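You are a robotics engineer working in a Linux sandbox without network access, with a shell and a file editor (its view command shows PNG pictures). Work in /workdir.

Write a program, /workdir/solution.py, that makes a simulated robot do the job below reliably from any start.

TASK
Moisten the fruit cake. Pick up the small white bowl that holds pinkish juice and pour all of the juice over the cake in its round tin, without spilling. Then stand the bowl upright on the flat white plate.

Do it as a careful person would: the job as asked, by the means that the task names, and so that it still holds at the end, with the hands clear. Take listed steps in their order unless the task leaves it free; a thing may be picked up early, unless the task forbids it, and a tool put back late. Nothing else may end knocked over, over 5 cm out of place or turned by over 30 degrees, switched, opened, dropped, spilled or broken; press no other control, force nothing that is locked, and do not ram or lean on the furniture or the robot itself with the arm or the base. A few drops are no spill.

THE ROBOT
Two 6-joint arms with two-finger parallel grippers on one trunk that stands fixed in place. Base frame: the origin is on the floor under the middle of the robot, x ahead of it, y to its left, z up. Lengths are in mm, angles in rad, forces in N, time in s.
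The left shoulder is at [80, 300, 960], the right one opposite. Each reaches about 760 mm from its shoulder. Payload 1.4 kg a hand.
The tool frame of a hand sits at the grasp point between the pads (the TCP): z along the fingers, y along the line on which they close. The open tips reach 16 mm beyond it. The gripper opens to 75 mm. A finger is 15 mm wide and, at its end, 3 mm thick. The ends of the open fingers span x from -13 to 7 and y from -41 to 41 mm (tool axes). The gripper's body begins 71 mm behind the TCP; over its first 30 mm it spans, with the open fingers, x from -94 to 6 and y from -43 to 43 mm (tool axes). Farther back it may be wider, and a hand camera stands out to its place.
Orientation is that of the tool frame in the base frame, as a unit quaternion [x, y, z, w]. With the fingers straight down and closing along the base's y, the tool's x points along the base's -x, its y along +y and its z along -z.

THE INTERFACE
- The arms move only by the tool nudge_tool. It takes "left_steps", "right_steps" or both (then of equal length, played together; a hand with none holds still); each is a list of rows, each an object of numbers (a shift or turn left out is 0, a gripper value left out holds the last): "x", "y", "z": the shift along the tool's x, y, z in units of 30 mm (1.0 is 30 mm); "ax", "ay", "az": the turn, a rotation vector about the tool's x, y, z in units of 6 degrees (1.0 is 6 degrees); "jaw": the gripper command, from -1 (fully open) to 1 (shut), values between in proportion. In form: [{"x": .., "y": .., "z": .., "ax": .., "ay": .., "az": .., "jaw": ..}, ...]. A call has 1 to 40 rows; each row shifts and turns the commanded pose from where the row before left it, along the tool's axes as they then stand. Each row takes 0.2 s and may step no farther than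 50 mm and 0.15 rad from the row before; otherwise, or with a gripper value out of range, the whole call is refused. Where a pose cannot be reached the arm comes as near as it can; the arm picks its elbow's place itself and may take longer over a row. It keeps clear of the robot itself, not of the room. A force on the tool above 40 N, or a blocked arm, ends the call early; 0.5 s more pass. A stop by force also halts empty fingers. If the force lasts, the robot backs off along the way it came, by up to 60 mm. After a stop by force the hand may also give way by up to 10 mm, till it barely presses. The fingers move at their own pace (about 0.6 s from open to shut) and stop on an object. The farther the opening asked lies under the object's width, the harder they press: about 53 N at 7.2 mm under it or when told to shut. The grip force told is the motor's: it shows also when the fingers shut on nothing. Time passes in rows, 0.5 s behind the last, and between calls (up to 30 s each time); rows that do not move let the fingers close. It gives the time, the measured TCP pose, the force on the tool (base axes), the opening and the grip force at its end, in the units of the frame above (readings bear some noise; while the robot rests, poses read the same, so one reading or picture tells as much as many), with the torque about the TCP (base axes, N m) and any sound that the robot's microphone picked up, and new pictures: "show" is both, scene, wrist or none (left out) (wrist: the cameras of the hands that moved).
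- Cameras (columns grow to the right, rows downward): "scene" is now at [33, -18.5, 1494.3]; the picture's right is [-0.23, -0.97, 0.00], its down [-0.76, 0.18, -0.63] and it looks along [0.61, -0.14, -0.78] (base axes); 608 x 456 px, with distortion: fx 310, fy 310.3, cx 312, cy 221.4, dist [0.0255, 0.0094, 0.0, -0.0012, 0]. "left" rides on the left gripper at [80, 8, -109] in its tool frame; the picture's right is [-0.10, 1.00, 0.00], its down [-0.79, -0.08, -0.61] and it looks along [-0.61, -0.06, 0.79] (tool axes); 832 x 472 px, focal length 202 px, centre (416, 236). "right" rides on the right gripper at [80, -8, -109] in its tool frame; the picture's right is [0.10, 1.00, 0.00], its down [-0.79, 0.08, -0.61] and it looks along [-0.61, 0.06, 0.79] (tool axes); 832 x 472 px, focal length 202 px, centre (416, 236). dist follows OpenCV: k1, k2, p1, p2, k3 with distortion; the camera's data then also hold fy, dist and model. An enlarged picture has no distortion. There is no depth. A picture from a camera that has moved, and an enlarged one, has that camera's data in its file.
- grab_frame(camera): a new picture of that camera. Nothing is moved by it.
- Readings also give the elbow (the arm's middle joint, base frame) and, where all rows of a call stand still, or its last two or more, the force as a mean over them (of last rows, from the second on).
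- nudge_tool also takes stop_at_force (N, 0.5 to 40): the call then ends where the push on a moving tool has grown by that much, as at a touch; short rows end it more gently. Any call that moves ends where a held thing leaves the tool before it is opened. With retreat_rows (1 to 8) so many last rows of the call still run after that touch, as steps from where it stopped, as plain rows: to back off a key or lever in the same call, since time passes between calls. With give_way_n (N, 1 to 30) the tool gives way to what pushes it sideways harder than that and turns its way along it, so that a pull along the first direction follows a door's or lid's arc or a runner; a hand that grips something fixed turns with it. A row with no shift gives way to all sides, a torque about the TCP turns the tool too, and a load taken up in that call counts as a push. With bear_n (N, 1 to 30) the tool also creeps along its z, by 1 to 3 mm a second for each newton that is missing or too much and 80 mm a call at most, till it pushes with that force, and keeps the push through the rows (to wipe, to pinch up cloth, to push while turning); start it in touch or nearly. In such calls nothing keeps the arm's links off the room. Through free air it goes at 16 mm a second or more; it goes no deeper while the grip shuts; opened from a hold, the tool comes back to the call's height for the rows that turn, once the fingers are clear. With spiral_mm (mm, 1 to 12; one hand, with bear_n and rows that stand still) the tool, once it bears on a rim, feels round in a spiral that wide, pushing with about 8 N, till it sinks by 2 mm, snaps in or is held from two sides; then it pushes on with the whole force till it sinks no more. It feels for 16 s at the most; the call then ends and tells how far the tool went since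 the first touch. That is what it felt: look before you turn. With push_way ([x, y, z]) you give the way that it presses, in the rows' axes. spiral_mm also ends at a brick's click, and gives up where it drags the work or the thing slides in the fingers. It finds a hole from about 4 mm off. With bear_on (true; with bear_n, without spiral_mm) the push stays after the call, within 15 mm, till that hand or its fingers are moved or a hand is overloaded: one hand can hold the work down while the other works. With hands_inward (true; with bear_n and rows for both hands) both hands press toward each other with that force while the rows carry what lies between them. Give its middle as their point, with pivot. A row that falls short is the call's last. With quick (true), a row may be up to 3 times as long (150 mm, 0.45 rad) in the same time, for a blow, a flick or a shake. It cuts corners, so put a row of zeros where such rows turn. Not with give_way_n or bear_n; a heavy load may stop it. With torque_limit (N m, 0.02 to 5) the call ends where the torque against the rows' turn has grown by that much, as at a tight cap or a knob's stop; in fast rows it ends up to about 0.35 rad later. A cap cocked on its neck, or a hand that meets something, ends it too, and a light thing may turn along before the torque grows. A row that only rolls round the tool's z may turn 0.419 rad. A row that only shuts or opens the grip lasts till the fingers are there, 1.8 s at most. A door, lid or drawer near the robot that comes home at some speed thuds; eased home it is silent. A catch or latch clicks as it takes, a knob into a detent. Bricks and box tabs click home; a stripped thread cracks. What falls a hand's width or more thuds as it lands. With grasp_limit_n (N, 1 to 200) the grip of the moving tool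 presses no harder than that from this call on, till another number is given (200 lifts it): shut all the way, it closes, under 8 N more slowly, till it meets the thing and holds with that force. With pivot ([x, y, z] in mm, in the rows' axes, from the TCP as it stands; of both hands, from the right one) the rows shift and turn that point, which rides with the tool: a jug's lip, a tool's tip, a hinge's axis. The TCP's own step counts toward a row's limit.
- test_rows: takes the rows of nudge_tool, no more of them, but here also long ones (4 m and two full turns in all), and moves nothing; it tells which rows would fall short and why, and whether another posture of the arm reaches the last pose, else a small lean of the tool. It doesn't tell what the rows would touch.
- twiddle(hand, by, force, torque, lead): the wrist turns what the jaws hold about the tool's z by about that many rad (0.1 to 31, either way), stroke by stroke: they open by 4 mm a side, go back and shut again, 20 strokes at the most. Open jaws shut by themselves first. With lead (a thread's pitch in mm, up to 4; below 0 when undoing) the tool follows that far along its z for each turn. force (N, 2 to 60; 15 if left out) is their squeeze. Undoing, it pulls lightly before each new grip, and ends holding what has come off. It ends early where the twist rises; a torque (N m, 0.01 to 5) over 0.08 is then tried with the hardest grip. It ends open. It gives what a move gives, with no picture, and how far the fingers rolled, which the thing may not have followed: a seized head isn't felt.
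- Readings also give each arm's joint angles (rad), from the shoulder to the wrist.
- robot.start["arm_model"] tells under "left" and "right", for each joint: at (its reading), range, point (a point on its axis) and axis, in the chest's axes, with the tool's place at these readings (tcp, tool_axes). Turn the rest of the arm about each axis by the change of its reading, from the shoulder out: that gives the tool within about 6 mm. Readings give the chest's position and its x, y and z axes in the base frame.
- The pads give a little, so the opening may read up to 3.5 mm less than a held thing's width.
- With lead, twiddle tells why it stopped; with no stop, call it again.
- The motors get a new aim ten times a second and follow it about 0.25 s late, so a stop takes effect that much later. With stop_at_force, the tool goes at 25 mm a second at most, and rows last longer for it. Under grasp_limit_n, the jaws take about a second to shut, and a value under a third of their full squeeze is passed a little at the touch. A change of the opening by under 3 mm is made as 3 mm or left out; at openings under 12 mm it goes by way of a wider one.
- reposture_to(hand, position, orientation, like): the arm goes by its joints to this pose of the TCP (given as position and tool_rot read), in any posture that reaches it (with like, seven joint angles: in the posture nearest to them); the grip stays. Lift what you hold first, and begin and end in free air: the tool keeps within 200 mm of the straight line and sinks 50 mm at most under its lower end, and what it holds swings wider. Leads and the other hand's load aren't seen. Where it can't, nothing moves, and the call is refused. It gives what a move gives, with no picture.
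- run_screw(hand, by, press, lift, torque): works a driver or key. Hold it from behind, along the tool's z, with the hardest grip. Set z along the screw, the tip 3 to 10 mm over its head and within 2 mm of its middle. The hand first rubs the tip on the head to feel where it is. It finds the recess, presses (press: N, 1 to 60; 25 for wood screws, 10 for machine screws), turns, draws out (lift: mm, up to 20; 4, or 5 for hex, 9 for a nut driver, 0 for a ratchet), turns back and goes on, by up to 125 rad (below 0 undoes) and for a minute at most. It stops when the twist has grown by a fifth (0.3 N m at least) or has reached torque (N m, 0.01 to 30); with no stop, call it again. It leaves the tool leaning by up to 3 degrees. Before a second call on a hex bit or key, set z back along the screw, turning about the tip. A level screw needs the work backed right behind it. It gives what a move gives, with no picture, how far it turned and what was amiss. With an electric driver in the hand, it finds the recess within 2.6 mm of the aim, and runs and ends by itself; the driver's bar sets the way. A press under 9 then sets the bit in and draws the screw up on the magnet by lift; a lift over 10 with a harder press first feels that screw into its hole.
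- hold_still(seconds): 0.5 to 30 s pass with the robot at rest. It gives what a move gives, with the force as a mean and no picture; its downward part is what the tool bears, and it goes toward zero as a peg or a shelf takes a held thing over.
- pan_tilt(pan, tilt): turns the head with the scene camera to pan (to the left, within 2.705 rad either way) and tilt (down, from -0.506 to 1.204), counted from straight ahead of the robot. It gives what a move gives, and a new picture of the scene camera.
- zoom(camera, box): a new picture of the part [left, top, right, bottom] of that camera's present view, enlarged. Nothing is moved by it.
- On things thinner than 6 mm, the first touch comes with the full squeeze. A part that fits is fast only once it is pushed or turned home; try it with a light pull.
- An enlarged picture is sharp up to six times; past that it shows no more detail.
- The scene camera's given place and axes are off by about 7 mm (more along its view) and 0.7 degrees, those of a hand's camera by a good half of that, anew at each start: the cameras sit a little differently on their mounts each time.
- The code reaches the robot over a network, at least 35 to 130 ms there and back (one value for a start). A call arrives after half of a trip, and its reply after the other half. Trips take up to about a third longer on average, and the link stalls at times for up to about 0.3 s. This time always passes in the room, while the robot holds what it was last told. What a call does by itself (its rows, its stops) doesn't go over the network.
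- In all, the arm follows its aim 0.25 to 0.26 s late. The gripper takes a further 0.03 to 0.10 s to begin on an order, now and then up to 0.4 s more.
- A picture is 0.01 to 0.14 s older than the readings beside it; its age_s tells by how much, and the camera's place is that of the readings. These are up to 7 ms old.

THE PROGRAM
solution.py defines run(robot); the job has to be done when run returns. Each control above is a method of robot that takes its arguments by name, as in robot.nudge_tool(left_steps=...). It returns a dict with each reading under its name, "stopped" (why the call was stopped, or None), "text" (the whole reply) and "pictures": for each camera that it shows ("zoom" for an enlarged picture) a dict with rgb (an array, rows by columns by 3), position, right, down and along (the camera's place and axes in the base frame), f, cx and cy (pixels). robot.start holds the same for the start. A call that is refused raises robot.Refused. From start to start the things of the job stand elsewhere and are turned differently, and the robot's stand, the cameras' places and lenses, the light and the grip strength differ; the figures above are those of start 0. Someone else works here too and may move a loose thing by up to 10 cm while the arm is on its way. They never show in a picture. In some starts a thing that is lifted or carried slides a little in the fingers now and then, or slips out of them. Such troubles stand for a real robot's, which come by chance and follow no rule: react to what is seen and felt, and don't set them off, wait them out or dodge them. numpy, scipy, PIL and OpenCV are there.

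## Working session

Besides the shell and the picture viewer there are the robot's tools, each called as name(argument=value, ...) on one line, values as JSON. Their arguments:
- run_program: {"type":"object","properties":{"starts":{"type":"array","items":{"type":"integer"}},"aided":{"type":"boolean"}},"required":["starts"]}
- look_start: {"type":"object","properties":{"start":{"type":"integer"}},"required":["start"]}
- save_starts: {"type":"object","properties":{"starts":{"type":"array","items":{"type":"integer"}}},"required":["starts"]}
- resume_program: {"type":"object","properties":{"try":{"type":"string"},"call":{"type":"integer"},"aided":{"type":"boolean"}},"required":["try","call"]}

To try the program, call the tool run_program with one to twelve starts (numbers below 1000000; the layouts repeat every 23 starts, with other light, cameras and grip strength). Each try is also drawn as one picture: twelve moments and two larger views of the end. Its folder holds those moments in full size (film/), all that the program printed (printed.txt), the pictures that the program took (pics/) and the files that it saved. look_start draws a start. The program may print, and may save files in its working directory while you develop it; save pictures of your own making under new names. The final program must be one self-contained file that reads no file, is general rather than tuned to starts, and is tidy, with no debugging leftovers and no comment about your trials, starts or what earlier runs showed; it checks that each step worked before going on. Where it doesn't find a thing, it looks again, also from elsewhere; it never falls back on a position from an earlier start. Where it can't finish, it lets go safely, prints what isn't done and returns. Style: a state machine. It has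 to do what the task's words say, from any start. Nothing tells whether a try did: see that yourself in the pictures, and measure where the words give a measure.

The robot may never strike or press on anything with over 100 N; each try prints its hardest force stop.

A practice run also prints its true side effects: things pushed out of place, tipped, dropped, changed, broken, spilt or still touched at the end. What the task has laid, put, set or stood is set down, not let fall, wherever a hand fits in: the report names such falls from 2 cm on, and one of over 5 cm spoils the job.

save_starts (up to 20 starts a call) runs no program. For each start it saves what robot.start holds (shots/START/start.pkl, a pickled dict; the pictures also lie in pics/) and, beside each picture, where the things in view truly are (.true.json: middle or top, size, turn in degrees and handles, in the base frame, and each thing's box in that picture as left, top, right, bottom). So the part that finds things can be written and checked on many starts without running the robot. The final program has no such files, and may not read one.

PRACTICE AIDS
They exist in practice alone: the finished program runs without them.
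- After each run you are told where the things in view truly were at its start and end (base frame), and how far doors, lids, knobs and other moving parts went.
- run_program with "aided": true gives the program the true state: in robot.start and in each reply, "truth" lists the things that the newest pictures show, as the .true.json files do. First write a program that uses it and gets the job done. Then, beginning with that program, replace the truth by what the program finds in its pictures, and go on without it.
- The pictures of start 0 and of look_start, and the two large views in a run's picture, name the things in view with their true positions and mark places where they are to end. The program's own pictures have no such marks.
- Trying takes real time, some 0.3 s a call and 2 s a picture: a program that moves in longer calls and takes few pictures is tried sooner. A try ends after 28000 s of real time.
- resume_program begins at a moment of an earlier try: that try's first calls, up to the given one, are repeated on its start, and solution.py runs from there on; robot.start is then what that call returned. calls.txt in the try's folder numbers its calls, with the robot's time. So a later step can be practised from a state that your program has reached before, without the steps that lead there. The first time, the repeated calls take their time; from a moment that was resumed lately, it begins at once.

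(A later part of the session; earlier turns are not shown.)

```bash
cd /workdir && cat build.sh && wc -l src/* && cat src/a_head.py src/b_geom.py
```

```text
#!/bin/sh
# build.sh [dev]
cd /workdir
cat src/[a-f]_*.py > solution.py
if [ "$1" = dev ]; then cat tmp/dev.py >> solution.py; fi
if [ -n "$2" ]; then cat "$2" >> solution.py; fi
python3 -c "import ast;ast.parse(open('solution.py').read())" && wc -l solution.py
   42 src/a_head.py
  112 src/b_geom.py
  348 src/c_see.py
  128 src/d_arm.py
  279 src/e_plan.py
  323 src/f_job.py
 1232 total
"""Pour the juice of the small bowl over the fruit cake, then stand the bowl on the plate.

The bowl is wider than the jaws, so it is pinched by its wall. A planner picks the hand, the
grip and the turn of the bowl from the arms' kinematics. Where no single grip serves from the
bowl over the cake to the plate, the bowl is stood on a bare spot of the counter and taken anew.
The head's camera finds the things; the hand's camera finds each again before it is acted on.
Lengths are in mm, angles in rad, poses are 4 x 4 matrices in the base frame.
"""
from collections import Counter
from contextlib import closing
from dataclasses import dataclass, replace
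from itertools import product

import cv2
import numpy as np
from numpy.linalg import inv, norm
from scipy.optimize import least_squares
from scipy.spatial import cKDTree
from scipy.spatial.transform import Rotation

rad = np.radians
UP = np.array([0.0, 0.0, 1.0])
LEVEL = np.array([1.0, 1.0, 0.0])

# The things. A bowl's frame sits in the middle of its rim, with the grip on its +x side.
COUNTER = 900.0
BOWL_RADIUS, BOWL_HEIGHT, BOWL_WALL, BOWL_FLARE = 52.0, 47.5, 3.2, rad(20)
BOWL_OUTLINE = ((53.0, 1.2), (53.4, -1.0), (51.4, -7.0), (49.0, -14.0), (46.0, -21.0),
                (42.0, -28.0), (37.0, -34.0), (31.0, -39.5), (22.0, -47.5))
TIN_RADIUS, TIN_TOP = 121.0, COUNTER + 75.0
CAKE_RADIUS, CAKE_TOP = 111.0, COUNTER + 48.0
PLATE_RADIUS, PLATE_TOP = 99.5, COUNTER + 20.0
WELL_RADIUS, WELL_TOP = 58.0, COUNTER + 6.0

# The arms. Joint angles are counted alike for both arms, as for the right one.
SHOULDER = np.array([60.0, 300.0, 960.0])
SHOULDER_OFFSET, UPPER_ARM, FOREARM, FOREARM_BEND, WRIST = 20.0, 264.0, 252.24, 0.2402, 74.0
WRIST_TO_TCP = np.array([44.0, 0.0, 166.3])
JOINT_LOW = np.array([-2.5, -1.535, 0.035, -1.535, -1.535, -2.059])
JOINT_HIGH = np.array([2.5, 2.059, 3.054, 1.535, 1.535, 2.059])
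FULL_OPENING = 75.0
FINGER_TIP = np.array([6.0, 0.0, 9.5])


# ---------------------------------------------------------------- poses and kinematics

def unit(vector):
    return vector / norm(vector, axis=-1, keepdims=True)


def apart(one, other):
    """The distance of points as seen from above."""
    return norm((one - other)[..., :2], axis=-1)


def turn(axis, angle):
    """Rotation matrices about an axis, for an angle or an array of angles."""
    vectors = np.asarray(angle, float)[..., None] * np.asarray(axis, float)
    matrices = Rotation.from_rotvec(vectors.reshape(-1, 3)).as_matrix()
    return matrices.reshape(vectors.shape[:-1] + (3, 3))


def rotation_vector(poses):
    return Rotation.from_matrix(poses[..., :3, :3]).as_rotvec()


def pose(position, rotation=np.eye(3)):
    position, rotation = np.asarray(position, float), np.asarray(rotation, float)
    result = np.zeros(np.broadcast_shapes(position.shape[:-1], rotation.shape[:-2]) + (4, 4))
    result[..., :3, :3], result[..., :3, 3], result[..., 3, 3] = rotation, position, 1.0
    return result


def shifted(poses, shift):
    return pose(poses[..., :3, 3] + shift, poses[..., :3, :3])


def carried(poses, points):
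    """Points (n, 3) that ride on the poses, in the poses' parent frame."""
    return points @ np.swapaxes(poses[..., :3, :3], -1, -2) + poses[..., None, :3, 3]


def righting(normal):
    """The smallest rotation that turns a direction upright."""
    axis = np.cross(normal, UP)
    size = norm(axis)
    return turn(axis / size, np.arctan2(size, normal[2])) if size > 1e-9 else np.eye(3)


def tilt_of(normal):
    return np.arccos(np.clip(normal[2], -1.0, 1.0))


def circle(radius, count):
    angles = np.arange(count) * 2 * np.pi / count
    return radius * np.c_[np.cos(angles), np.sin(angles), np.zeros(count)]


def disc(radius, step):
    """A level grid of points within a radius of the origin."""
    ticks = np.arange(-(radius // step), radius // step + 1) * step
    points = np.stack(np.meshgrid(ticks, ticks, [0.0]), -1).reshape(-1, 3)
    return points[norm(points, axis=1) <= radius]


def interpolate(marks, known_marks, rows):
    return np.stack([np.interp(marks, known_marks, column) for column in rows.T], -1)


def joints_for(origin, tools):
    """Joint angles of the arm at `origin` for tool poses, and how much farther it could reach."""
    wrist = tools[..., :3, 3] - tools[..., :3, :3] @ WRIST_TO_TCP - origin
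    swing = np.arctan2(wrist[..., 1], wrist[..., 0])
    cos, sin = np.cos(swing), np.sin(swing)

    def in_arm_plane(v):
        return cos * v[..., 0] + sin * v[..., 1], cos * v[..., 1] - sin * v[..., 0], v[..., 2]

    zx, zy, zz = in_arm_plane(tools[..., :3, 2])
    yx, yy, yz = in_arm_plane(tools[..., :3, 1])
    aside, pitch = np.arcsin(np.clip(zy, -1, 1)), np.arctan2(-zz, zx)
    ahead = np.hypot(wrist[..., 0], wrist[..., 1]) - SHOULDER_OFFSET - WRIST * np.cos(pitch)
    above = wrist[..., 2] + WRIST * np.sin(pitch)
    span = np.hypot(ahead, above)
    bend = np.arccos(np.clip((span**2 - UPPER_ARM**2 - FOREARM**2) / (2 * UPPER_ARM * FOREARM),
                             -1, 1))
    shoulder = np.arctan2(ahead, above) - np.arctan2(FOREARM * np.sin(bend),
                                                     UPPER_ARM + FOREARM * np.cos(bend))
    elbow = bend + FOREARM_BEND
    flex = pitch - shoulder - elbow + np.pi / 2
    roll = np.arctan2(yx * np.sin(pitch) + yz * np.cos(pitch),
                      (yz * np.sin(pitch) - yx * np.cos(pitch)) * zy + yy * np.cos(aside))
    return np.stack([swing, shoulder, elbow, flex, aside, roll], -1), UPPER_ARM + FOREARM - span


def arm_points(origin, joints):
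    """The places of the elbow and of the first wrist joint."""
    swing, shoulder, elbow = np.moveaxis(joints[..., :3], -1, 0)
    ahead = np.stack([np.cos(swing), np.sin(swing), np.zeros_like(swing)], -1)

    def link(length, angle):
        return length * (np.sin(angle)[..., None] * ahead + np.cos(angle)[..., None] * UP)

    middle = origin + SHOULDER_OFFSET * ahead + link(UPPER_ARM, shoulder)
    return middle, middle + link(FOREARM, shoulder + elbow - FOREARM_BEND)


def tool_for(origin, joints):
    """Tool poses for joint angles."""
    swing, shoulder, elbow, flex, aside, roll = np.moveaxis(joints, -1, 0)
    wrist = turn(UP, swing) @ turn([0, 1, 0], shoulder + elbow + flex - np.pi / 2)
    rotation = wrist @ turn(UP, aside) @ turn([1, 0, 0], roll) @ turn([0, 1, 0], np.pi / 2)
    return pose(arm_points(origin, joints)[1] + WRIST * wrist[..., 0] + rotation @ WRIST_TO_TCP,
                rotation)
```

```bash
cd /workdir && cat src/c_see.py
```

```text
# ---------------------------------------------------------------- seeing

BOWL_POINTS = np.concatenate([circle(radius, 48) + z * UP for radius, z in BOWL_OUTLINE])


@dataclass
class Rim:
    """A bright, rounded rim. The edge that shows best lies `bead` outside of its middle line."""
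    radius: float
    bead: float


BOWL_RIM, PLATE_RIM = Rim(BOWL_RADIUS, 1.6), Rim(PLATE_RADIUS - 1.6, 1.6)
TIN_RIM = Rim(TIN_RADIUS - 3.5, -2.3)


@dataclass
class Ring:
    """A rim as it is seen, with the share of it that edges bear out."""
    middle: np.ndarray
    normal: np.ndarray
    support: float


class View:
    """A white-balanced picture with its camera, whose told pose is moved by `correction`."""

    def __init__(self, picture, camera, correction):
        rgb = np.asarray(picture["rgb"], np.float32)
        darkest, brightest = rgb.min(-1), rgb.max(-1)
        neutral = (darkest > 0.68 * brightest) & (darkest > 30) & (brightest < 250)
        cast = np.ones(3, np.float32)
        if neutral.mean() > 0.05:
            cast = np.median(rgb[neutral] / rgb[neutral].mean(-1, keepdims=True), axis=0)
        self.camera, self.correction = camera, correction
        self.rgb = rgb / cast
        self.level = np.log(self.rgb.min(-1) + 25.0)
        self.clear = np.pad(np.ones_like(darkest[3:-3, 3:-3]), 3)
        self.size = np.array(rgb.shape[1::-1], float)
        self.position = carried(correction, np.array([picture["position"]], float))[0]
        self.axes = np.array([picture[k] for k in ("right", "down", "along")]) @ correction[:3, :3].T
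        self.focal = np.array([picture["f"], picture.get("fy", picture["f"])], float)
        self.centre = np.array([picture["cx"], picture["cy"]], float)
        self.distortion = np.asarray(picture.get("dist", np.zeros(5)), float)

    def project(self, points):
        local = (points - self.position) @ self.axes.T
        x, y = np.moveaxis(local[..., :2] / np.maximum(local[..., 2:], 1.0), -1, 0)
        k1, k2, p1, p2, k3 = self.distortion
        rr = np.minimum(x * x + y * y, 4.0)
        swell = 1 + rr * (k1 + rr * (k2 + rr * k3))
        bent = np.stack([x * swell + 2 * p1 * x * y + p2 * (rr + 2 * x * x),
                         y * swell + 2 * p2 * x * y + p1 * (rr + 2 * y * y)], -1)
        return bent * self.focal + self.centre

    def scale(self, points):
        """Pixels per mm at points."""
        return self.focal[0] / np.maximum((points - self.position) @ self.axes[2], 20.0)

    def ignore(self, points):
        """Leave out the part of the picture that a convex thing with these points covers."""
        hull = cv2.convexHull(np.int32(self.project(points)))
        cv2.fillConvexPoly(self.clear, hull, 0.0)
        cv2.polylines(self.clear, [hull], True, 0.0, 11)

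    def keep_ridges(self, width):
        """Keep of the level only bright lines, up to so many pixels wide."""
        kernel = cv2.getStructuringElement(cv2.MORPH_ELLIPSE, (int(width) | 1,) * 2)
        level = self.smooth(1.0)
        white = np.minimum(np.exp(level) / (whiteness(self) + 25.0), 1.0)
        self.level = np.float32(3.0 * white**2 * cv2.morphologyEx(level, cv2.MORPH_TOPHAT, kernel))

    def shows(self, pixels):
        return sample(self.clear, pixels) > 0.99

    def colours(self, points):
        return sample(self.rgb, self.project(points))

    def smooth(self, blur):
        return cv2.GaussianBlur(self.level, (0, 0), blur)

    def slopes(self, blur):
        """The gradient of the picture's level, smoothed over so many pixels."""
        slopes = np.dstack(np.gradient(self.smooth(blur))[::-1])
        return slopes * self.clear[..., None] * np.float32(blur)

    def box(self, point, radius):
        """A box of the picture's shape that holds a ball round the point."""
        half = np.minimum(radius * self.scale(point) * self.size / self.size[1], self.size / 2)
        middle = np.clip(self.project(point), half, self.size - half)
        return [int(round(v)) for v in np.r_[middle - half, middle + half]]

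    def at_height(self, points, height):
        """The points on the same lines of sight that lie at that height."""
        rays = points - self.position
        return self.position + rays * (height - self.position[2]) / rays[..., 2:]


def sample(image, pixels):
    """The image's values at pixels of any shape; 0 outside."""
    count = pixels[..., 0].size
    where = np.zeros((-(-count // 1024) * 1024, 2), np.float32)
    where[:count] = np.clip(pixels.reshape(-1, 2), -1e4, 1e4)
    values = cv2.remap(image, where.reshape(-1, 1024, 2), None, cv2.INTER_LINEAR)
    values = values.reshape((-1,) + image.shape[2:])[:count]
    return values.reshape(pixels.shape[:-1] + image.shape[2:])


def outward(loop):
    """Outward unit normals of closed, convex loops of pixels."""
    along = np.roll(loop, -1, -2) - np.roll(loop, 1, -2)
    normals = along[..., ::-1] * [1, -1] / (norm(along, axis=-1, keepdims=True) + 1e-9)
    side = np.sign(((loop - loop.mean(-2, keepdims=True)) * normals).sum((-1, -2)))
    return normals * side[..., None, None]


def edge_match(slopes, loops):
    """From -1 to 1: how plainly the picture darkens outward at each pixel of the loops."""
    slope = sample(slopes, loops)
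    size = norm(slope, axis=-1)
    agreement = -(slope * outward(loops)).sum(-1) / (size + 1e-6)
    return agreement**3 * size / (size + 0.03)


def ring_scores(view, middles, rim, blur, normal=UP):
    """How well a rim matches the picture at each of these middles."""
    loops = view.project(middles[:, None] + circle(rim.radius + rim.bead, 44) @ righting(normal))
    return np.sign(rim.bead) * edge_match(view.slopes(blur), loops).mean(-1)


def peaks(points, scores, distance, count):
    """The best-scoring points that lie at least so far apart."""
    scores, found = np.array(scores), []
    while len(found) < count and scores.max() > -np.inf:
        found.append(points[np.argmax(scores)])
        scores[norm(points - found[-1], axis=1) < distance] = -np.inf
    return found


def fit_edges(view, outline, start, spread, reaches, either_way=False):
    """Fit parameters so that `outline(parameters)`, pixels and normals, lies on edges.

    The picture darkens along the normals, unless `either_way`. `spread` tells how far each
    parameter is expected from its start, `reaches` how far to look in each round. Gives the
    parameters and the share of the visible outline that edges bear out.
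    """
    values = start = np.array(start, float)
    for reach in reaches:
        pixels, normals = outline(values)
        shown = view.shows(pixels)
        steps = np.arange(-reach, reach + 0.25, 0.5)
        slope = sample(view.slopes(max(0.9, reach / 6.0)),
                       pixels[:, None] + steps[:, None] * normals[:, None])
        fall = -(slope * normals[:, None]).sum(-1)
        fall = np.abs(fall) if either_way else np.maximum(fall, 0)
        fall = fall**3 / ((slope**2).sum(-1) + 1e-9)
        best = np.argmax(fall * (1 - 0.7 * (steps / reach) ** 2), 1)
        strength = fall[np.arange(len(best)), best] * shown
        weight = np.sqrt(strength / (strength + 0.03))
        found = pixels + steps[best, None] * normals

        def misfit(trial):
            across = ((outline(trial)[0] - found) * normals).sum(-1) / max(0.6, reach / 5.0)
            return np.r_[weight * np.sign(across) * np.sqrt(np.log1p(across**2)),
                         (trial - start) / spread]

        values = least_squares(misfit, values, x_scale=spread, max_nfev=25).x
    off = np.abs(((outline(values)[0] - found) * normals).sum(-1))
    return values, np.mean((off < 1.3) & (strength > 0.012)) / max(shown.mean(), 0.45)


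def fit_ring(view, middle, rim, spread, reach, normal=UP):
    """Fit a rim near a first guess; `spread` is the guess's error in place and tilt."""
    loop = circle(rim.radius, 120) @ righting(normal)

    def tilted(values):
        return turn([values[3], values[4], 0.0], 1.0)

    def outline(values):
        points = values[:3] + loop @ tilted(values).T
        pixels = view.project(points)
        normals = outward(pixels)
        return (pixels + normals * rim.bead * view.scale(points)[:, None],
                normals * np.sign(rim.bead))

    reaches = [reach, reach, 0.6 * reach + 1, 0.3 * reach + 2, 3.0, 2.5]
    values, support = fit_edges(view, outline, np.r_[middle, 0, 0], np.repeat(spread, [3, 2]),
                                reaches)
    return Ring(values[:3], tilted(values) @ normal, support)


def seek_ring(view, middle, rim, search, rise, tilt, normal=UP):
    """Find a rim up to `search` beside and `rise` above or below where it is expected."""
    step = max(search / 20.0, 3.0)
    lifts = np.arange(-(rise // step), rise // step + 1) * step
    middles = (middle + disc(search, step)[:, None] + lifts[:, None] * UP).reshape(-1, 3)
    blur = float(np.clip(0.6 * step * view.scale(middle), 1.5, 4.0))
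    scores = ring_scores(view, middles, rim, blur, normal)
    rings = [fit_ring(view, guess, rim, (15.0, tilt), 4.0 * blur, normal)
             for guess in peaks(middles, scores, 3 * step, 4)]
    return max(rings, key=lambda ring: ring.support)


def juicy(colours, least):
    """Whether colours have the orange-pink hue of the juice and the cake, rather than red."""
    red, green, blue = np.moveaxis(colours, -1, 0)
    return (red - green > least * (red + 15.0)) & (green - blue > 0.09 * (red - blue))


def grey(colours):
    return colours.min(-1) > 0.8 * colours.max(-1)


def whiteness(view):
    """How bright white things come out in this picture."""
    return np.percentile(view.rgb[::4, ::4].min(-1), 96)


def work_area(height, step):
    """A grid over the part of the counter that the hands can reach."""
    ahead, left = np.meshgrid(np.arange(260.0, 880.0, step), np.arange(-560.0, 560.0, step))
    return np.c_[ahead.ravel(), left.ravel(), np.full(ahead.size, height)]


def find_tin(view, middles, rise, tilt):
    """The tin, near one of these middles: a bright rim round the colour of the cake."""
    blur = 2.5 * view.scale(middles.mean(0))
    cake = juicy(cv2.GaussianBlur(view.rgb, (0, 0), blur), 0.14).astype(np.float32)
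    pixels = view.project(middles[:, None] + disc(CAKE_RADIUS, 12.0) - (TIN_TOP - CAKE_TOP) * UP)
    votes = ((1.3 * sample(cake, pixels) - 0.3) * view.shows(pixels)).mean(1)
    if votes.max() < 0.15:
        return None
    ring = seek_ring(view, middles[np.argmax(votes)], TIN_RIM, 60.0, rise, tilt)
    return ring if ring.support > 0.5 else None


def find_plate(view):
    """The plate: a round, evenly white disc of its size."""
    middles = work_area(PLATE_TOP, 6.0)
    scores = ring_scores(view, middles, PLATE_RIM, 1.6)
    best = (0.0, None)
    for guess in peaks(middles, scores, 60.0, 5):
        ring = fit_ring(view, guess, PLATE_RIM, (8.0, 0.02), 4.0)
        within = view.colours(ring.middle + np.r_[circle(72.0, 36), circle(88.0, 36)])
        around = np.percentile(view.colours(ring.middle + circle(115.0, 36)).min(-1), 40)
        white = np.mean(grey(within) & (within.min(-1) > max(1.5 * around, 0.6 * whiteness(view))))
        if ring.support > 0.7 and white > 0.5 and ring.support + white > best[0]:
            best = (ring.support + white, view.at_height(ring.middle, PLATE_TOP))
    return best[1]


def white_wall(view, ring):
    """The share of a bowl's far inner wall that is as white as china."""
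    away = unit((ring.middle - view.position) * LEVEL)
    wall = np.r_[circle(47.0, 36) - 7 * UP, circle(44.0, 36) - 15 * UP]
    colours = view.colours(ring.middle + wall[wall @ away > -10.0])
    return np.mean(grey(colours) & (colours.min(-1) > 0.5 * whiteness(view)))


def bowl_guesses(view, count):
    """Likely places of the bowl's rim: bright rings of its size, white within."""
    middles = work_area(COUNTER + BOWL_HEIGHT, 6.0)
    scores = ring_scores(view, middles, BOWL_RIM, 1.5)
    rings = [fit_ring(view, guess, BOWL_RIM, (4.0, 0.01), 3.0)
             for guess in peaks(middles, scores, 40.0, 8)]
    rings.sort(key=lambda ring: -ring.support - white_wall(view, ring))
    return [ring.middle for ring in rings[:count]]


def juice_share(view, ring):
    """The share of the bowl's opening through which juice shows."""
    return np.mean(juicy(view.colours(ring.middle + disc(46.0, 1.5) @ righting(ring.normal)), 0.1))


def find_clutter(view, bowl, tin, plate):
    """Points of the counter that other things cover: they are coloured, unlike the stone."""
    points = work_area(COUNTER + 5.0, 6.0)
    colours = sample(cv2.GaussianBlur(view.rgb, (0, 0), 1.0), view.project(points))
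    covered = np.ptp(colours, axis=-1) > 0.25 * colours.max(-1) + 8.0
    for middle, radius in ((bowl, BOWL_RADIUS), (tin, TIN_RADIUS), (plate, PLATE_RADIUS)):
        covered &= apart(points, view.at_height(middle, COUNTER + 5.0)) > 1.15 * radius
    return points[covered]


def mount_error(view, tool, opening):
    """How the hand's camera sits off its told place (tool axes), from its dark fingertips."""
    tips = FINGER_TIP + np.array([[0, -opening / 2, 0], [0, opening / 2, 0]])
    reach = int(13.0 * view.scale(tool[:3, 3]))
    seen = []
    for column, row in np.round(view.project(carried(tool, tips))).astype(int):
        patch = view.smooth(1.0)[row - reach:row + 2 * reach, column - reach:column + reach]
        dark, bright = np.percentile(patch, 4), np.percentile(patch, 70)
        labels = cv2.connectedComponents(np.uint8(patch < (dark + 1.5 * bright) / 2.5))[1]
        rows, columns = np.nonzero(labels == np.bincount(labels[-1], minlength=2)[1:].argmax() + 1)
        if bright - dark < 0.4 or len(rows) == 0 or rows.min() == 0:
            return None
        seen.append((column - reach + columns[rows <= rows.min() + 2].mean(),
                     row - reach + rows.min()))

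    def misfit(error):
        return np.r_[(view.project(carried(tool, tips - error)) - seen).ravel()
                     / (0.6 * view.scale(tool[:3, 3])), error / 3.0]

    fit = least_squares(misfit, np.zeros(3))
    return fit.x if fit.cost < 15.0 else None


def bowl_silhouette(view, bowl):
    """Evenly spaced points (bowl's frame) of the bowl's outline in this view."""
    pixels = view.project(carried(bowl, BOWL_POINTS))
    hull = cv2.convexHull(pixels.astype(np.float32), returnPoints=False)[:, 0]
    hull = np.r_[hull, hull[0]]
    way = np.r_[0, np.cumsum(norm(np.diff(pixels[hull], axis=0), axis=1))]
    return interpolate(np.linspace(0, way[-1], 100, endpoint=False), way, BOWL_POINTS[hull])


def fit_held_bowl(view, tool, grip):
    """The grip as it truly is, from the held bowl's outline: (tool in bowl's frame, support)."""
    coarse, fine = view.slopes(2.0), view.slopes(1.0)

    def bowl_at(values):
        return tool @ pose(values[:3], turn(values[3:], 1.0)) @ inv(grip)

    def match(values, slopes):
        loop = view.project(carried(bowl_at(values), bowl_silhouette(view, bowl_at(values))))
        within = norm(sample(fine, loop - 7.0 * outward(loop)), axis=-1)
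        return (np.abs(edge_match(slopes, loop)).mean() - np.mean(within**2 / (within**2 + 0.003))
                - 0.003 * norm(values[:3]) - 0.1 * norm(values[3:]))

    def refined(values):
        for reaches in ([6.0, 4.0], [3.0, 2.5]):
            points = bowl_silhouette(view, bowl_at(values))

            def outline(trial):
                pixels = view.project(carried(bowl_at(trial), points))
                return pixels, outward(pixels)

            values, support = fit_edges(view, outline, values,
                                        np.array([2.0, 1.0, 2.0, 0.03, 0.06, 0.03]), reaches, True)
        return values, support

    slides = np.array([[x, 0, z, 0, twist, 0] for twist, x, z in product(
        rad(np.arange(-24, 25, 4)), np.arange(-21, 13, 3), np.arange(-24, 7, 3))])
    guesses = peaks(slides, [match(values, coarse) for values in slides], 4.0, 3)
    values, support = max(map(refined, guesses), key=lambda fit: match(fit[0], fine))
    return inv(bowl_at(values)) @ tool, support
```

```bash
cd /workdir && cat src/d_arm.py src/e_plan.py
```

```text
# ---------------------------------------------------------------- moving

BRISK, CAREFUL, GENTLE, CREEP = 200.0, 85.0, 50.0, 25.0  # mm/s
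MM_PER_RAD = 300.0
ROW_TIME, MOST_ROWS, RAMP_ROWS = 0.2, 40, 3
SAFE_HEIGHT = TIN_TOP + 85.0
COMMAND_LOW = np.maximum(JOINT_LOW + 0.02, [-np.inf, -np.inf, FOREARM_BEND + 0.1] + [-np.inf] * 3)
COMMAND_HIGH = JOINT_HIGH - 0.02
MOST_BIAS = 0.09
PARKED = np.array([0.9, -0.55, 2.0, 0.42, 0.0, 0.0])
OVERLOOKING = np.array([-0.35, -0.25, 1.35, 1.45, 0.0, 0.0])


class Trouble(Exception):
    """A step did not work."""


class Arm:
    """An arm. Its soft joints are read off their true angles, and they trail their command."""

    def __init__(self, robot, name, side):
        self.robot, self.name, self.side = robot, name, side
        self.origin = SHOULDER * [1, side, 1]
        self.error = np.eye(4)  # the true tool in the frame of the tool as it is read
        self.mount = np.zeros(3)  # how the camera sits off its told place, in the tool's axes
        self.bias = np.zeros(6)  # what the joints have to be told beyond the wanted angles
        self.note(robot.start)
        self.command = self.reading

    def note(self, reply):
        self.reading = pose(reply[f"{self.name}_position"],
                            Rotation.from_quat(reply[f"{self.name}_tool_rot"]).as_matrix())
        self.opening = reply[f"{self.name}_gripper_width"]

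    @property
    def tool(self):
        return self.reading @ self.error

    def joints(self, tools):
        return joints_for(self.origin, tools @ inv(self.error))

    def toward_shoulder(self, point):
        return unit((self.origin - point) * LEVEL)

    def send(self, commands, opening=None, **options):
        """One call of nudge_tool through these commanded poses."""
        steps = inv(np.concatenate([self.command[None], commands[:-1]])) @ commands
        rows = [dict(zip(("x", "y", "z", "ax", "ay", "az"), row)) for row in
                np.c_[steps[:, :3, 3] / 30.0, rotation_vector(steps) / rad(6)].tolist()]
        if opening is not None:
            rows[0]["jaw"] = 1.0 - 2.0 * opening / FULL_OPENING
        reply = self.robot.nudge_tool(**{f"{self.name}_steps": rows}, **options)
        self.note(reply)
        self.command = commands[-1]
        if reply["stopped"] or "out of reach" in reply["text"]:
            self.command, self.bias = self.reading, np.zeros(6)
            raise Trouble(reply["stopped"] or f"the {self.name} hand fell short")
        return reply

    def follow(self, tools, speed, opening=None):
        """Pass through tool poses by the joints, easing in and out."""
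        wanted = self.joints(tools.reshape(-1, 4, 4))[0]
        angles = np.vstack([joints_for(self.origin, self.command)[0],
                            np.clip(wanted + self.bias, COMMAND_LOW, COMMAND_HIGH)])
        angles = interpolate(np.linspace(0, len(wanted), 25 * len(wanted) + 1),
                             np.arange(len(angles)), angles)
        poses = tool_for(self.origin, angles)
        steps = inv(poses[:-1]) @ poses[1:]
        turns = np.maximum(norm(rotation_vector(steps), axis=1), abs(np.diff(angles, axis=0)).max(1))
        way = np.r_[0, np.cumsum(np.maximum(norm(steps[:, :3, 3], axis=1), MM_PER_RAD * turns))]
        rows = int(way[-1] / (speed * ROW_TIME)) + 1
        calls = -(-rows // (MOST_ROWS - RAMP_ROWS))
        middles = np.arange(-(-rows // calls) + min(rows, RAMP_ROWS)) + 0.5
        pace = np.minimum(np.minimum(middles, middles[::-1]), RAMP_ROWS)
        for call in range(calls):
            marks = (call + np.cumsum(pace) / pace.sum()) * way[-1] / calls
            self.send(tool_for(self.origin, interpolate(marks, way, angles)), opening)

    def settle(self, tool, tolerance):
        """Make up for sag and friction at this pose. Gives how far off the tool remains."""
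        for _ in range(4):
            off = inv(tool) @ self.tool
            if norm(off[:3, 3]) < tolerance and norm(rotation_vector(off)) < tolerance / 150.0:
                break
            lag = self.joints(tool)[0] - self.joints(self.tool)[0]
            self.bias = np.clip(self.bias + 0.9 * lag, -MOST_BIAS, MOST_BIAS)
            self.follow(tool, GENTLE)
        return norm((tool - self.tool)[:3, 3])

    def go(self, tools, speed, tolerance, opening=None):
        self.follow(tools, speed, opening)
        return self.settle(tools.reshape(-1, 4, 4)[-1], tolerance)

    def set_jaws(self, opening, **options):
        self.send(np.array([self.command] * 6), opening, **options)

    def take_posture(self, joints):
        """Rise clear of everything on the counter, then go to these joint angles, hand open."""
        posture = tool_for(self.origin, joints * [self.side, 1, 1, 1, 1, 1]) @ self.error
        if norm((posture - self.tool)[:3, 3]) < 25.0:
            return
        self.bias = np.zeros(6)
        rise = np.linspace(0, max(SAFE_HEIGHT - self.tool[2, 3], 0.0), 12)[1:, None]
        if rise.any():
            self.follow(shifted(self.tool, rise * (UP + 0.3 * self.toward_shoulder(self.tool[:3, 3]))),
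                        CAREFUL)
        self.follow(posture, BRISK, FULL_OPENING)

    def look(self):
        picture = self.send(self.command[None], show="wrist")["pictures"][self.name]
        return View(picture, self.name, self.tool @ pose(self.mount) @ inv(self.reading))

    def gauge_camera(self):
        """Find how the camera sits on the hand, once."""
        if not self.mount.any():
            found = mount_error(self.look(), self.tool, self.opening)
            self.mount = self.mount if found is None else found

    def learn_from(self, ring, height):
        """Take a level rim of known height as the measure of the arm's error. Gives its middle."""
        middle = np.r_[ring.middle[:2], height]
        error = inv(self.reading) @ pose(middle, righting(ring.normal)) @ pose(-ring.middle) @ self.tool
        if norm(error[:3, 3]) > 50.0 or norm(rotation_vector(error)) > rad(12):
            return None
        self.error = error
        return middle


# ---------------------------------------------------------------- planning

GRIP_OPENING = 44.0
GRIP_LEANS = rad([30, 40, 46, 50, 54, 57, 60])
GRIP_SKEWS = rad([0, 14, 28, 40])
TIP_DEPTH = 21.0
POUR_TILT = rad(100)
CARRY_HEIGHT = TIN_TOP + BOWL_HEIGHT + 27.0
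YAWS = rad(np.arange(0.0, 360.0, 5.0))
BARRED = 100.0
RELAY_COST = 4.0
BOWL_BALLS = np.c_[BOWL_POINTS[::4], np.zeros(len(BOWL_POINTS[::4]))]


@dataclass
class Layout:
    """Where the things stand: the middles of their rims, and points of other things."""
    bowl: np.ndarray
    tin: np.ndarray
    plate: np.ndarray
    clutter: np.ndarray

    def solids(self):
        """The tin, the plate and the counter as upright cylinders (middle, radius, top)."""
        return [(self.tin, TIN_RADIUS, TIN_TOP), (self.plate, PLATE_RADIUS, PLATE_TOP),
                (self.plate, np.inf, COUNTER)]

    def moved(self, shift):
        return Layout(self.bowl + shift, self.tin + shift, self.plate + shift, self.clutter + shift)


@dataclass
class Plan:
    """How the bowl is taken, and whether it is emptied in that grip."""
    arm: Arm
    grip: np.ndarray
    skew: float
    yaw: float
    pours: bool
    cost: float

    @property
    def opening(self):
        return GRIP_OPENING + 25.0 * self.skew

    def tool(self, rim):
        return pose(rim, turn(UP, self.yaw)) @ skewed(self.grip, self.skew)


def wall_grip(lean, inner_finger):
    """The tool in the bowl's frame: pads flat on the wall, leaning along it, camera below."""
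    down_wall = np.array([-np.sin(BOWL_FLARE), 0.0, -np.cos(BOWL_FLARE)])
    y = inner_finger * np.array([-np.cos(BOWL_FLARE), 0.0, np.sin(BOWL_FLARE)])
    z = np.cos(lean) * down_wall - np.sin(lean) * np.cross(y, down_wall)
    depth = TIP_DEPTH - FINGER_TIP[2] * np.cos(lean) - FINGER_TIP[0] * np.sin(lean)
    return pose(np.array([BOWL_RADIUS, 0.0, 0.0]) + depth * down_wall, np.c_[np.cross(y, z), y, z])


def skewed(grip, skew):
    """The grip turned toward the bowl's middle. It reaches farther; shutting draws the bowl in."""
    return pose(grip[:3, 3], turn(UP, skew * np.sign(grip[1, 2])) @ grip[:3, :3])


def hand_balls(arm, opening):
    """Balls (x, y, z, radius) in the tool's frame that stand for the hand, its camera first."""
    half = opening / 2
    balls = [(87, 9 * arm.side, -118, 16), (45, 5 * arm.side, -120, 8), (-44, 0, -115, 36),
             (-44, 0, -166, 42)]
    for y in (-1, 1):
        balls += [(0, y * (half + 2), 4, 2), (0, y * (half + 5), -25, 6),
                  (-2, y * (half + 12), -62, 10), (-86, y * (half + 12), -62, 10),
                  (-8, y * 38, -84, 15), (-80, y * 38, -84, 15)]
    return np.array(balls, float)


def gap(poses, balls, solids):
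    """For each pose, the least distance of the balls that ride on it from the solids."""
    points = carried(poses, balls[:, :3])
    least = np.inf
    for middle, radius, top in solids:
        beside, above = apart(points, middle) - radius, points[..., 2] - top
        least = np.minimum(least, np.hypot(np.maximum(beside, 0), np.maximum(above, 0))
                           + np.minimum(np.maximum(beside, above), 0))
    return (least - balls[:, 3]).min(-1)


def clutter_distance(points, layout):
    """How far points lie, seen from above, from the nearest other thing."""
    if not len(layout.clutter):
        return np.full(points.shape[:-1], np.inf)
    return cKDTree(layout.clutter[:, :2]).query(points[..., :2])[0]


def shortfall(value, least, ample):
    """A cost that is 0 from `ample` on, 1 at `least` and over BARRED below that."""
    return np.maximum((ample - value) / (ample - least), 0) ** 2 + BARRED * (value < least)


def hand_cost(arm, tools, layout, opening=BOWL_WALL, least=5.0):
    """What speaks against tool poses: little reach or joint travel left, little room."""
    joints, spare = arm.joints(tools)
    margin = np.minimum(joints - JOINT_LOW, JOINT_HIGH - joints) - [0, 0, 0, 0, 0.25, 0]
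    balls, solids = hand_balls(arm, opening), layout.solids()
    return (3 * shortfall(spare, 3.0, 30.0) + shortfall(margin.min(-1), 0.08, 0.35)
            + 2 * shortfall(gap(tools, balls, solids[:2]), least, least + 15.0)
            + 2 * shortfall(gap(tools, balls, solids[2:]), least, least + 20.0))


def standing_costs(arm, grip, rim, layout):
    """For each of YAWS, the cost of taking or leaving a bowl that stands with its rim there."""
    tools = pose(rim, turn(UP, YAWS)) @ grip
    camera = carried(tools, hand_balls(arm, 0.0)[:1, :3])[:, 0]
    grazes = (clutter_distance(camera, layout) < 35.0) & (camera[:, 2] < COUNTER + 42.0)
    askew = arm.joints(tools)[0][:, 4]
    return hand_cost(arm, tools, layout, GRIP_OPENING) + 4.0 * grazes + 0.5 * askew**2


def pour_bowls(point, lip, yaw, swing, tilts):
    """Bowl poses that tip over the rim at the angle `lip`, which stays low above `point`."""
    lip, yaw, swing, tilts = np.broadcast_arrays(lip, yaw, swing, tilts)
    rotation = (turn(UP, yaw + swing * tilts / POUR_TILT + lip) @ turn([0, 1, 0], tilts)
                @ turn(UP, -lip))
    spout = BOWL_RADIUS * np.stack([np.cos(lip), np.sin(lip), np.zeros_like(lip)], -1)
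    radii, heights = np.array(BOWL_OUTLINE).T
    lowest = (heights * np.cos(tilts[..., None]) - radii * np.sin(tilts[..., None])).min(-1)
    position = point - (rotation @ spout[..., None])[..., 0]
    position[..., 2] = CARRY_HEIGHT - BOWL_HEIGHT - lowest
    return pose(position, rotation)


def best_pour(arm, grip, layout):
    """The cheapest way to empty the bowl over the cake: (cost, arguments of pour_bowls)."""
    lip, yaw, swing = (a.ravel() for a in np.meshgrid(
        rad([120, 150, 180, 210, 240]), YAWS[::3], rad([-60, -30, 0, 30, 60])))
    tilts = np.linspace(0, POUR_TILT, 7)
    best = (np.inf, None)
    for offset in (0.0, 16.0, 32.0):
        if (offset / 25.0) ** 2 > best[0]:
            break
        point = layout.tin + offset * arm.toward_shoulder(layout.tin)
        tools = pour_bowls(point, lip[:, None], yaw[:, None], swing[:, None], tilts) @ grip
        costs = (hand_cost(arm, tools, layout, least=20.0).max(-1)
                 + 0.3 * swing**2 + 0.5 * (lip - np.pi) ** 2 + (offset / 25.0) ** 2
                 + 0.2 * (arm.joints(tools)[0][..., 4] ** 2).max(-1))
        k = np.argmin(costs)
        if costs[k] < best[0]:
            best = (costs[k], (point, lip[k], yaw[k], swing[k]))
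    return best


def best_standing(arm, grip, rim, layout):
    """The cheapest way to stand the bowl with its rim there: (cost, pose of the bowl)."""
    costs = standing_costs(arm, grip, rim, layout)
    return costs.min(), pose(rim, turn(UP, YAWS[np.argmin(costs)]))


def best_on_plate(arm, grip, layout):
    """The cheapest way to stand the bowl on the plate: (cost, pose of the bowl)."""
    rim = np.r_[layout.plate[:2], WELL_TOP + BOWL_HEIGHT]
    options = [(offset / 10.0,
                *best_standing(arm, grip, rim + offset * arm.toward_shoulder(rim), layout))
               for offset in (0.0, 6.0, 12.0)]
    return min(((extra + cost, bowl) for extra, cost, bowl in options), key=lambda o: o[0])


def relay_spot(layout):
    """A bare spot of the counter, between the things, that both hands reach well."""
    shares = np.array([(a, b, 1 - a - b) for a in np.linspace(0, 1, 31)
                       for b in np.linspace(0, 1 - a, 31)])
    spots = shares @ np.array([layout.bowl, layout.tin, layout.plate])
    spots[:, 2] = COUNTER + BOWL_HEIGHT
    farthest = np.maximum(apart(spots, SHOULDER), apart(spots, SHOULDER * [1, -1, 1]))
    costs = (shortfall(apart(spots, layout.tin) - TIN_RADIUS - BOWL_RADIUS, 25.0, 90.0)
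             + shortfall(apart(spots, layout.plate) - PLATE_RADIUS - BOWL_RADIUS, 15.0, 55.0)
             + shortfall(clutter_distance(spots, layout) - BOWL_RADIUS, 5.0, 40.0)
             + (np.maximum(farthest - 580.0, 0) / 70.0) ** 2)
    return spots[np.argmin(costs)] if costs.min() < BARRED else None


def best_plan(arms, layout, poured, former=None):
    """Choose the hand and the grip, and whether that grip also pours. None if nothing serves."""
    spot = relay_spot(layout)
    picks = []
    for arm, finger, lean in product(arms, (1, -1), GRIP_LEANS):
        grip = wall_grip(lean, finger)
        costs = np.array([standing_costs(arm, skewed(grip, skew), layout.bowl, layout)
                          + 8.0 * skew for skew in GRIP_SKEWS])
        skew, yaw = np.unravel_index(np.argmin(costs), costs.shape)
        cost = costs.min() + (lean - rad(46)) ** 2
        if former and grip[1, 2] * former.grip[1, 2] < 0:
            cost += 1.0
        picks.append(Plan(arm, grip, GRIP_SKEWS[skew], YAWS[yaw], False, cost))
    best = None
    for pick in sorted(picks, key=lambda plan: plan.cost):
        limit = best.cost if best else BARRED
        if pick.cost >= limit:
            break
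        relay = BARRED
        if spot is not None:
            relay = RELAY_COST + best_standing(pick.arm, pick.grip, spot, layout)[0]
        finish = min(relay, best_on_plate(pick.arm, pick.grip, layout)[0])
        if not poured and pick.cost + finish < limit:
            finish += best_pour(pick.arm, pick.grip, layout)[0]
            pick.pours = finish < relay + 1.0
            finish = min(finish, relay + 1.0)
        pick.cost += finish
        best = pick if pick.cost < limit else best
    return best


def drawn_back(tool, up, back):
    """The tool raised and drawn back against the way that it points, once or step by step."""
    return shifted(tool, np.multiply.outer(up, UP)
                   - np.multiply.outer(back, unit(tool[:3, 2] * LEVEL)))


def reachable_near(arm, tool, layout, opening):
    """The tool pose, shifted sideways as far as the arm asks for it."""
    shifts = disc(72.0, 12.0)
    tools = shifted(tool, shifts)
    return tools[np.argmin(hand_cost(arm, tools, layout, opening) + (shifts**2).sum(1) / 40.0**2)]


def climb(arm, grip, bowl, layout):
    """Bowl poses from `bowl` up to the carrying height, drawing in where the arm or tin asks."""
    sideways = disc(9.0, 3.0)
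    path = [bowl]
    while path[-1][2, 3] < CARRY_HEIGHT - 0.5:
        bowls = shifted(path[-1], sideways + UP * min(10.0, CARRY_HEIGHT - path[-1][2, 3]))
        costs = (hand_cost(arm, bowls @ grip, layout) + 0.01 * (sideways**2).sum(1)
                 + shortfall(gap(bowls, BOWL_BALLS, layout.solids()[:1]), 4.0, 28.0))
        path.append(bowls[np.argmin(costs)])


def sweep(arm, first, last):
    """Poses from one to another, going round the shoulder."""
    ends = np.array([first, last])
    x, y, heights = (ends[:, :3, 3] - arm.origin).T
    angles = np.arctan2(y, x)
    local = turn(UP, -angles) @ ends[:, :3, :3]
    share = np.linspace(0, 1, 25)
    angle, radius, height = interpolate(share, [0, 1], np.c_[angles, np.hypot(x, y), heights]).T
    return pose(arm.origin + np.c_[radius * np.cos(angle), radius * np.sin(angle), height],
                turn(UP, angle) @ turn(rotation_vector(local[1] @ local[0].T), share) @ local[0])


def hidden_share(arm, tools, eye, points):
    """For each tool pose, the share of its points that the arm hides from an eye."""
    elbow, wrist = arm_points(arm.origin, arm.joints(tools)[0])
    links = [elbow + share * (wrist - elbow) for share in np.linspace(0, 1, 7)]
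    links.append(carried(tools, np.array([[-105.0, 0.0, -166.0]]))[:, 0])
    balls = hand_balls(arm, BOWL_WALL)
    middles = np.concatenate([np.stack(links, 1), carried(tools, balls[:, :3])], 1) - eye
    radii = np.r_[np.full(len(links), 62.0), balls[:, 3] + 14.0]
    off = norm(np.cross(middles[:, None], unit(points - eye)[:, :, None]), axis=-1)
    return (off < radii).any(-1).mean(-1)


def best_showing(arm, grip, bowl, layout, eye):
    """A pose near `bowl` in which the eye sees the bowl's bottom past the arm, or None."""
    options = []
    for shift, yaw in product(disc(90.0, 45.0), rad(np.arange(-75, 76, 15))):
        position = bowl[:3, 3] + shift + 12.0 * UP
        sight = unit(eye - position)
        tipped = turn(unit(np.cross(UP, sight)), max(tilt_of(sight) - rad(30), 0.0))
        options.append((pose(position, tipped @ turn(UP, yaw) @ bowl[:3, :3]),
                        (shift @ shift) / 150.0**2 + 0.2 * yaw**2))
    bowls, costs = (np.array(column) for column in zip(*options))
    bottom = np.r_[circle(30.0, 8) - 35.0 * UP, circle(BOWL_RADIUS, 8)]
    costs = (costs + hand_cost(arm, bowls @ grip, layout, least=20.0)
             + 6 * hidden_share(arm, bowls @ grip, eye, carried(bowls, bottom)))
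    for k in np.argsort(costs)[:10]:
        way = sweep(arm, bowl, bowls[k]) @ grip
        if costs[k] < 5.0 and hand_cost(arm, way, layout, least=15.0).max() < BARRED:
            return bowls[k]
    return None
```

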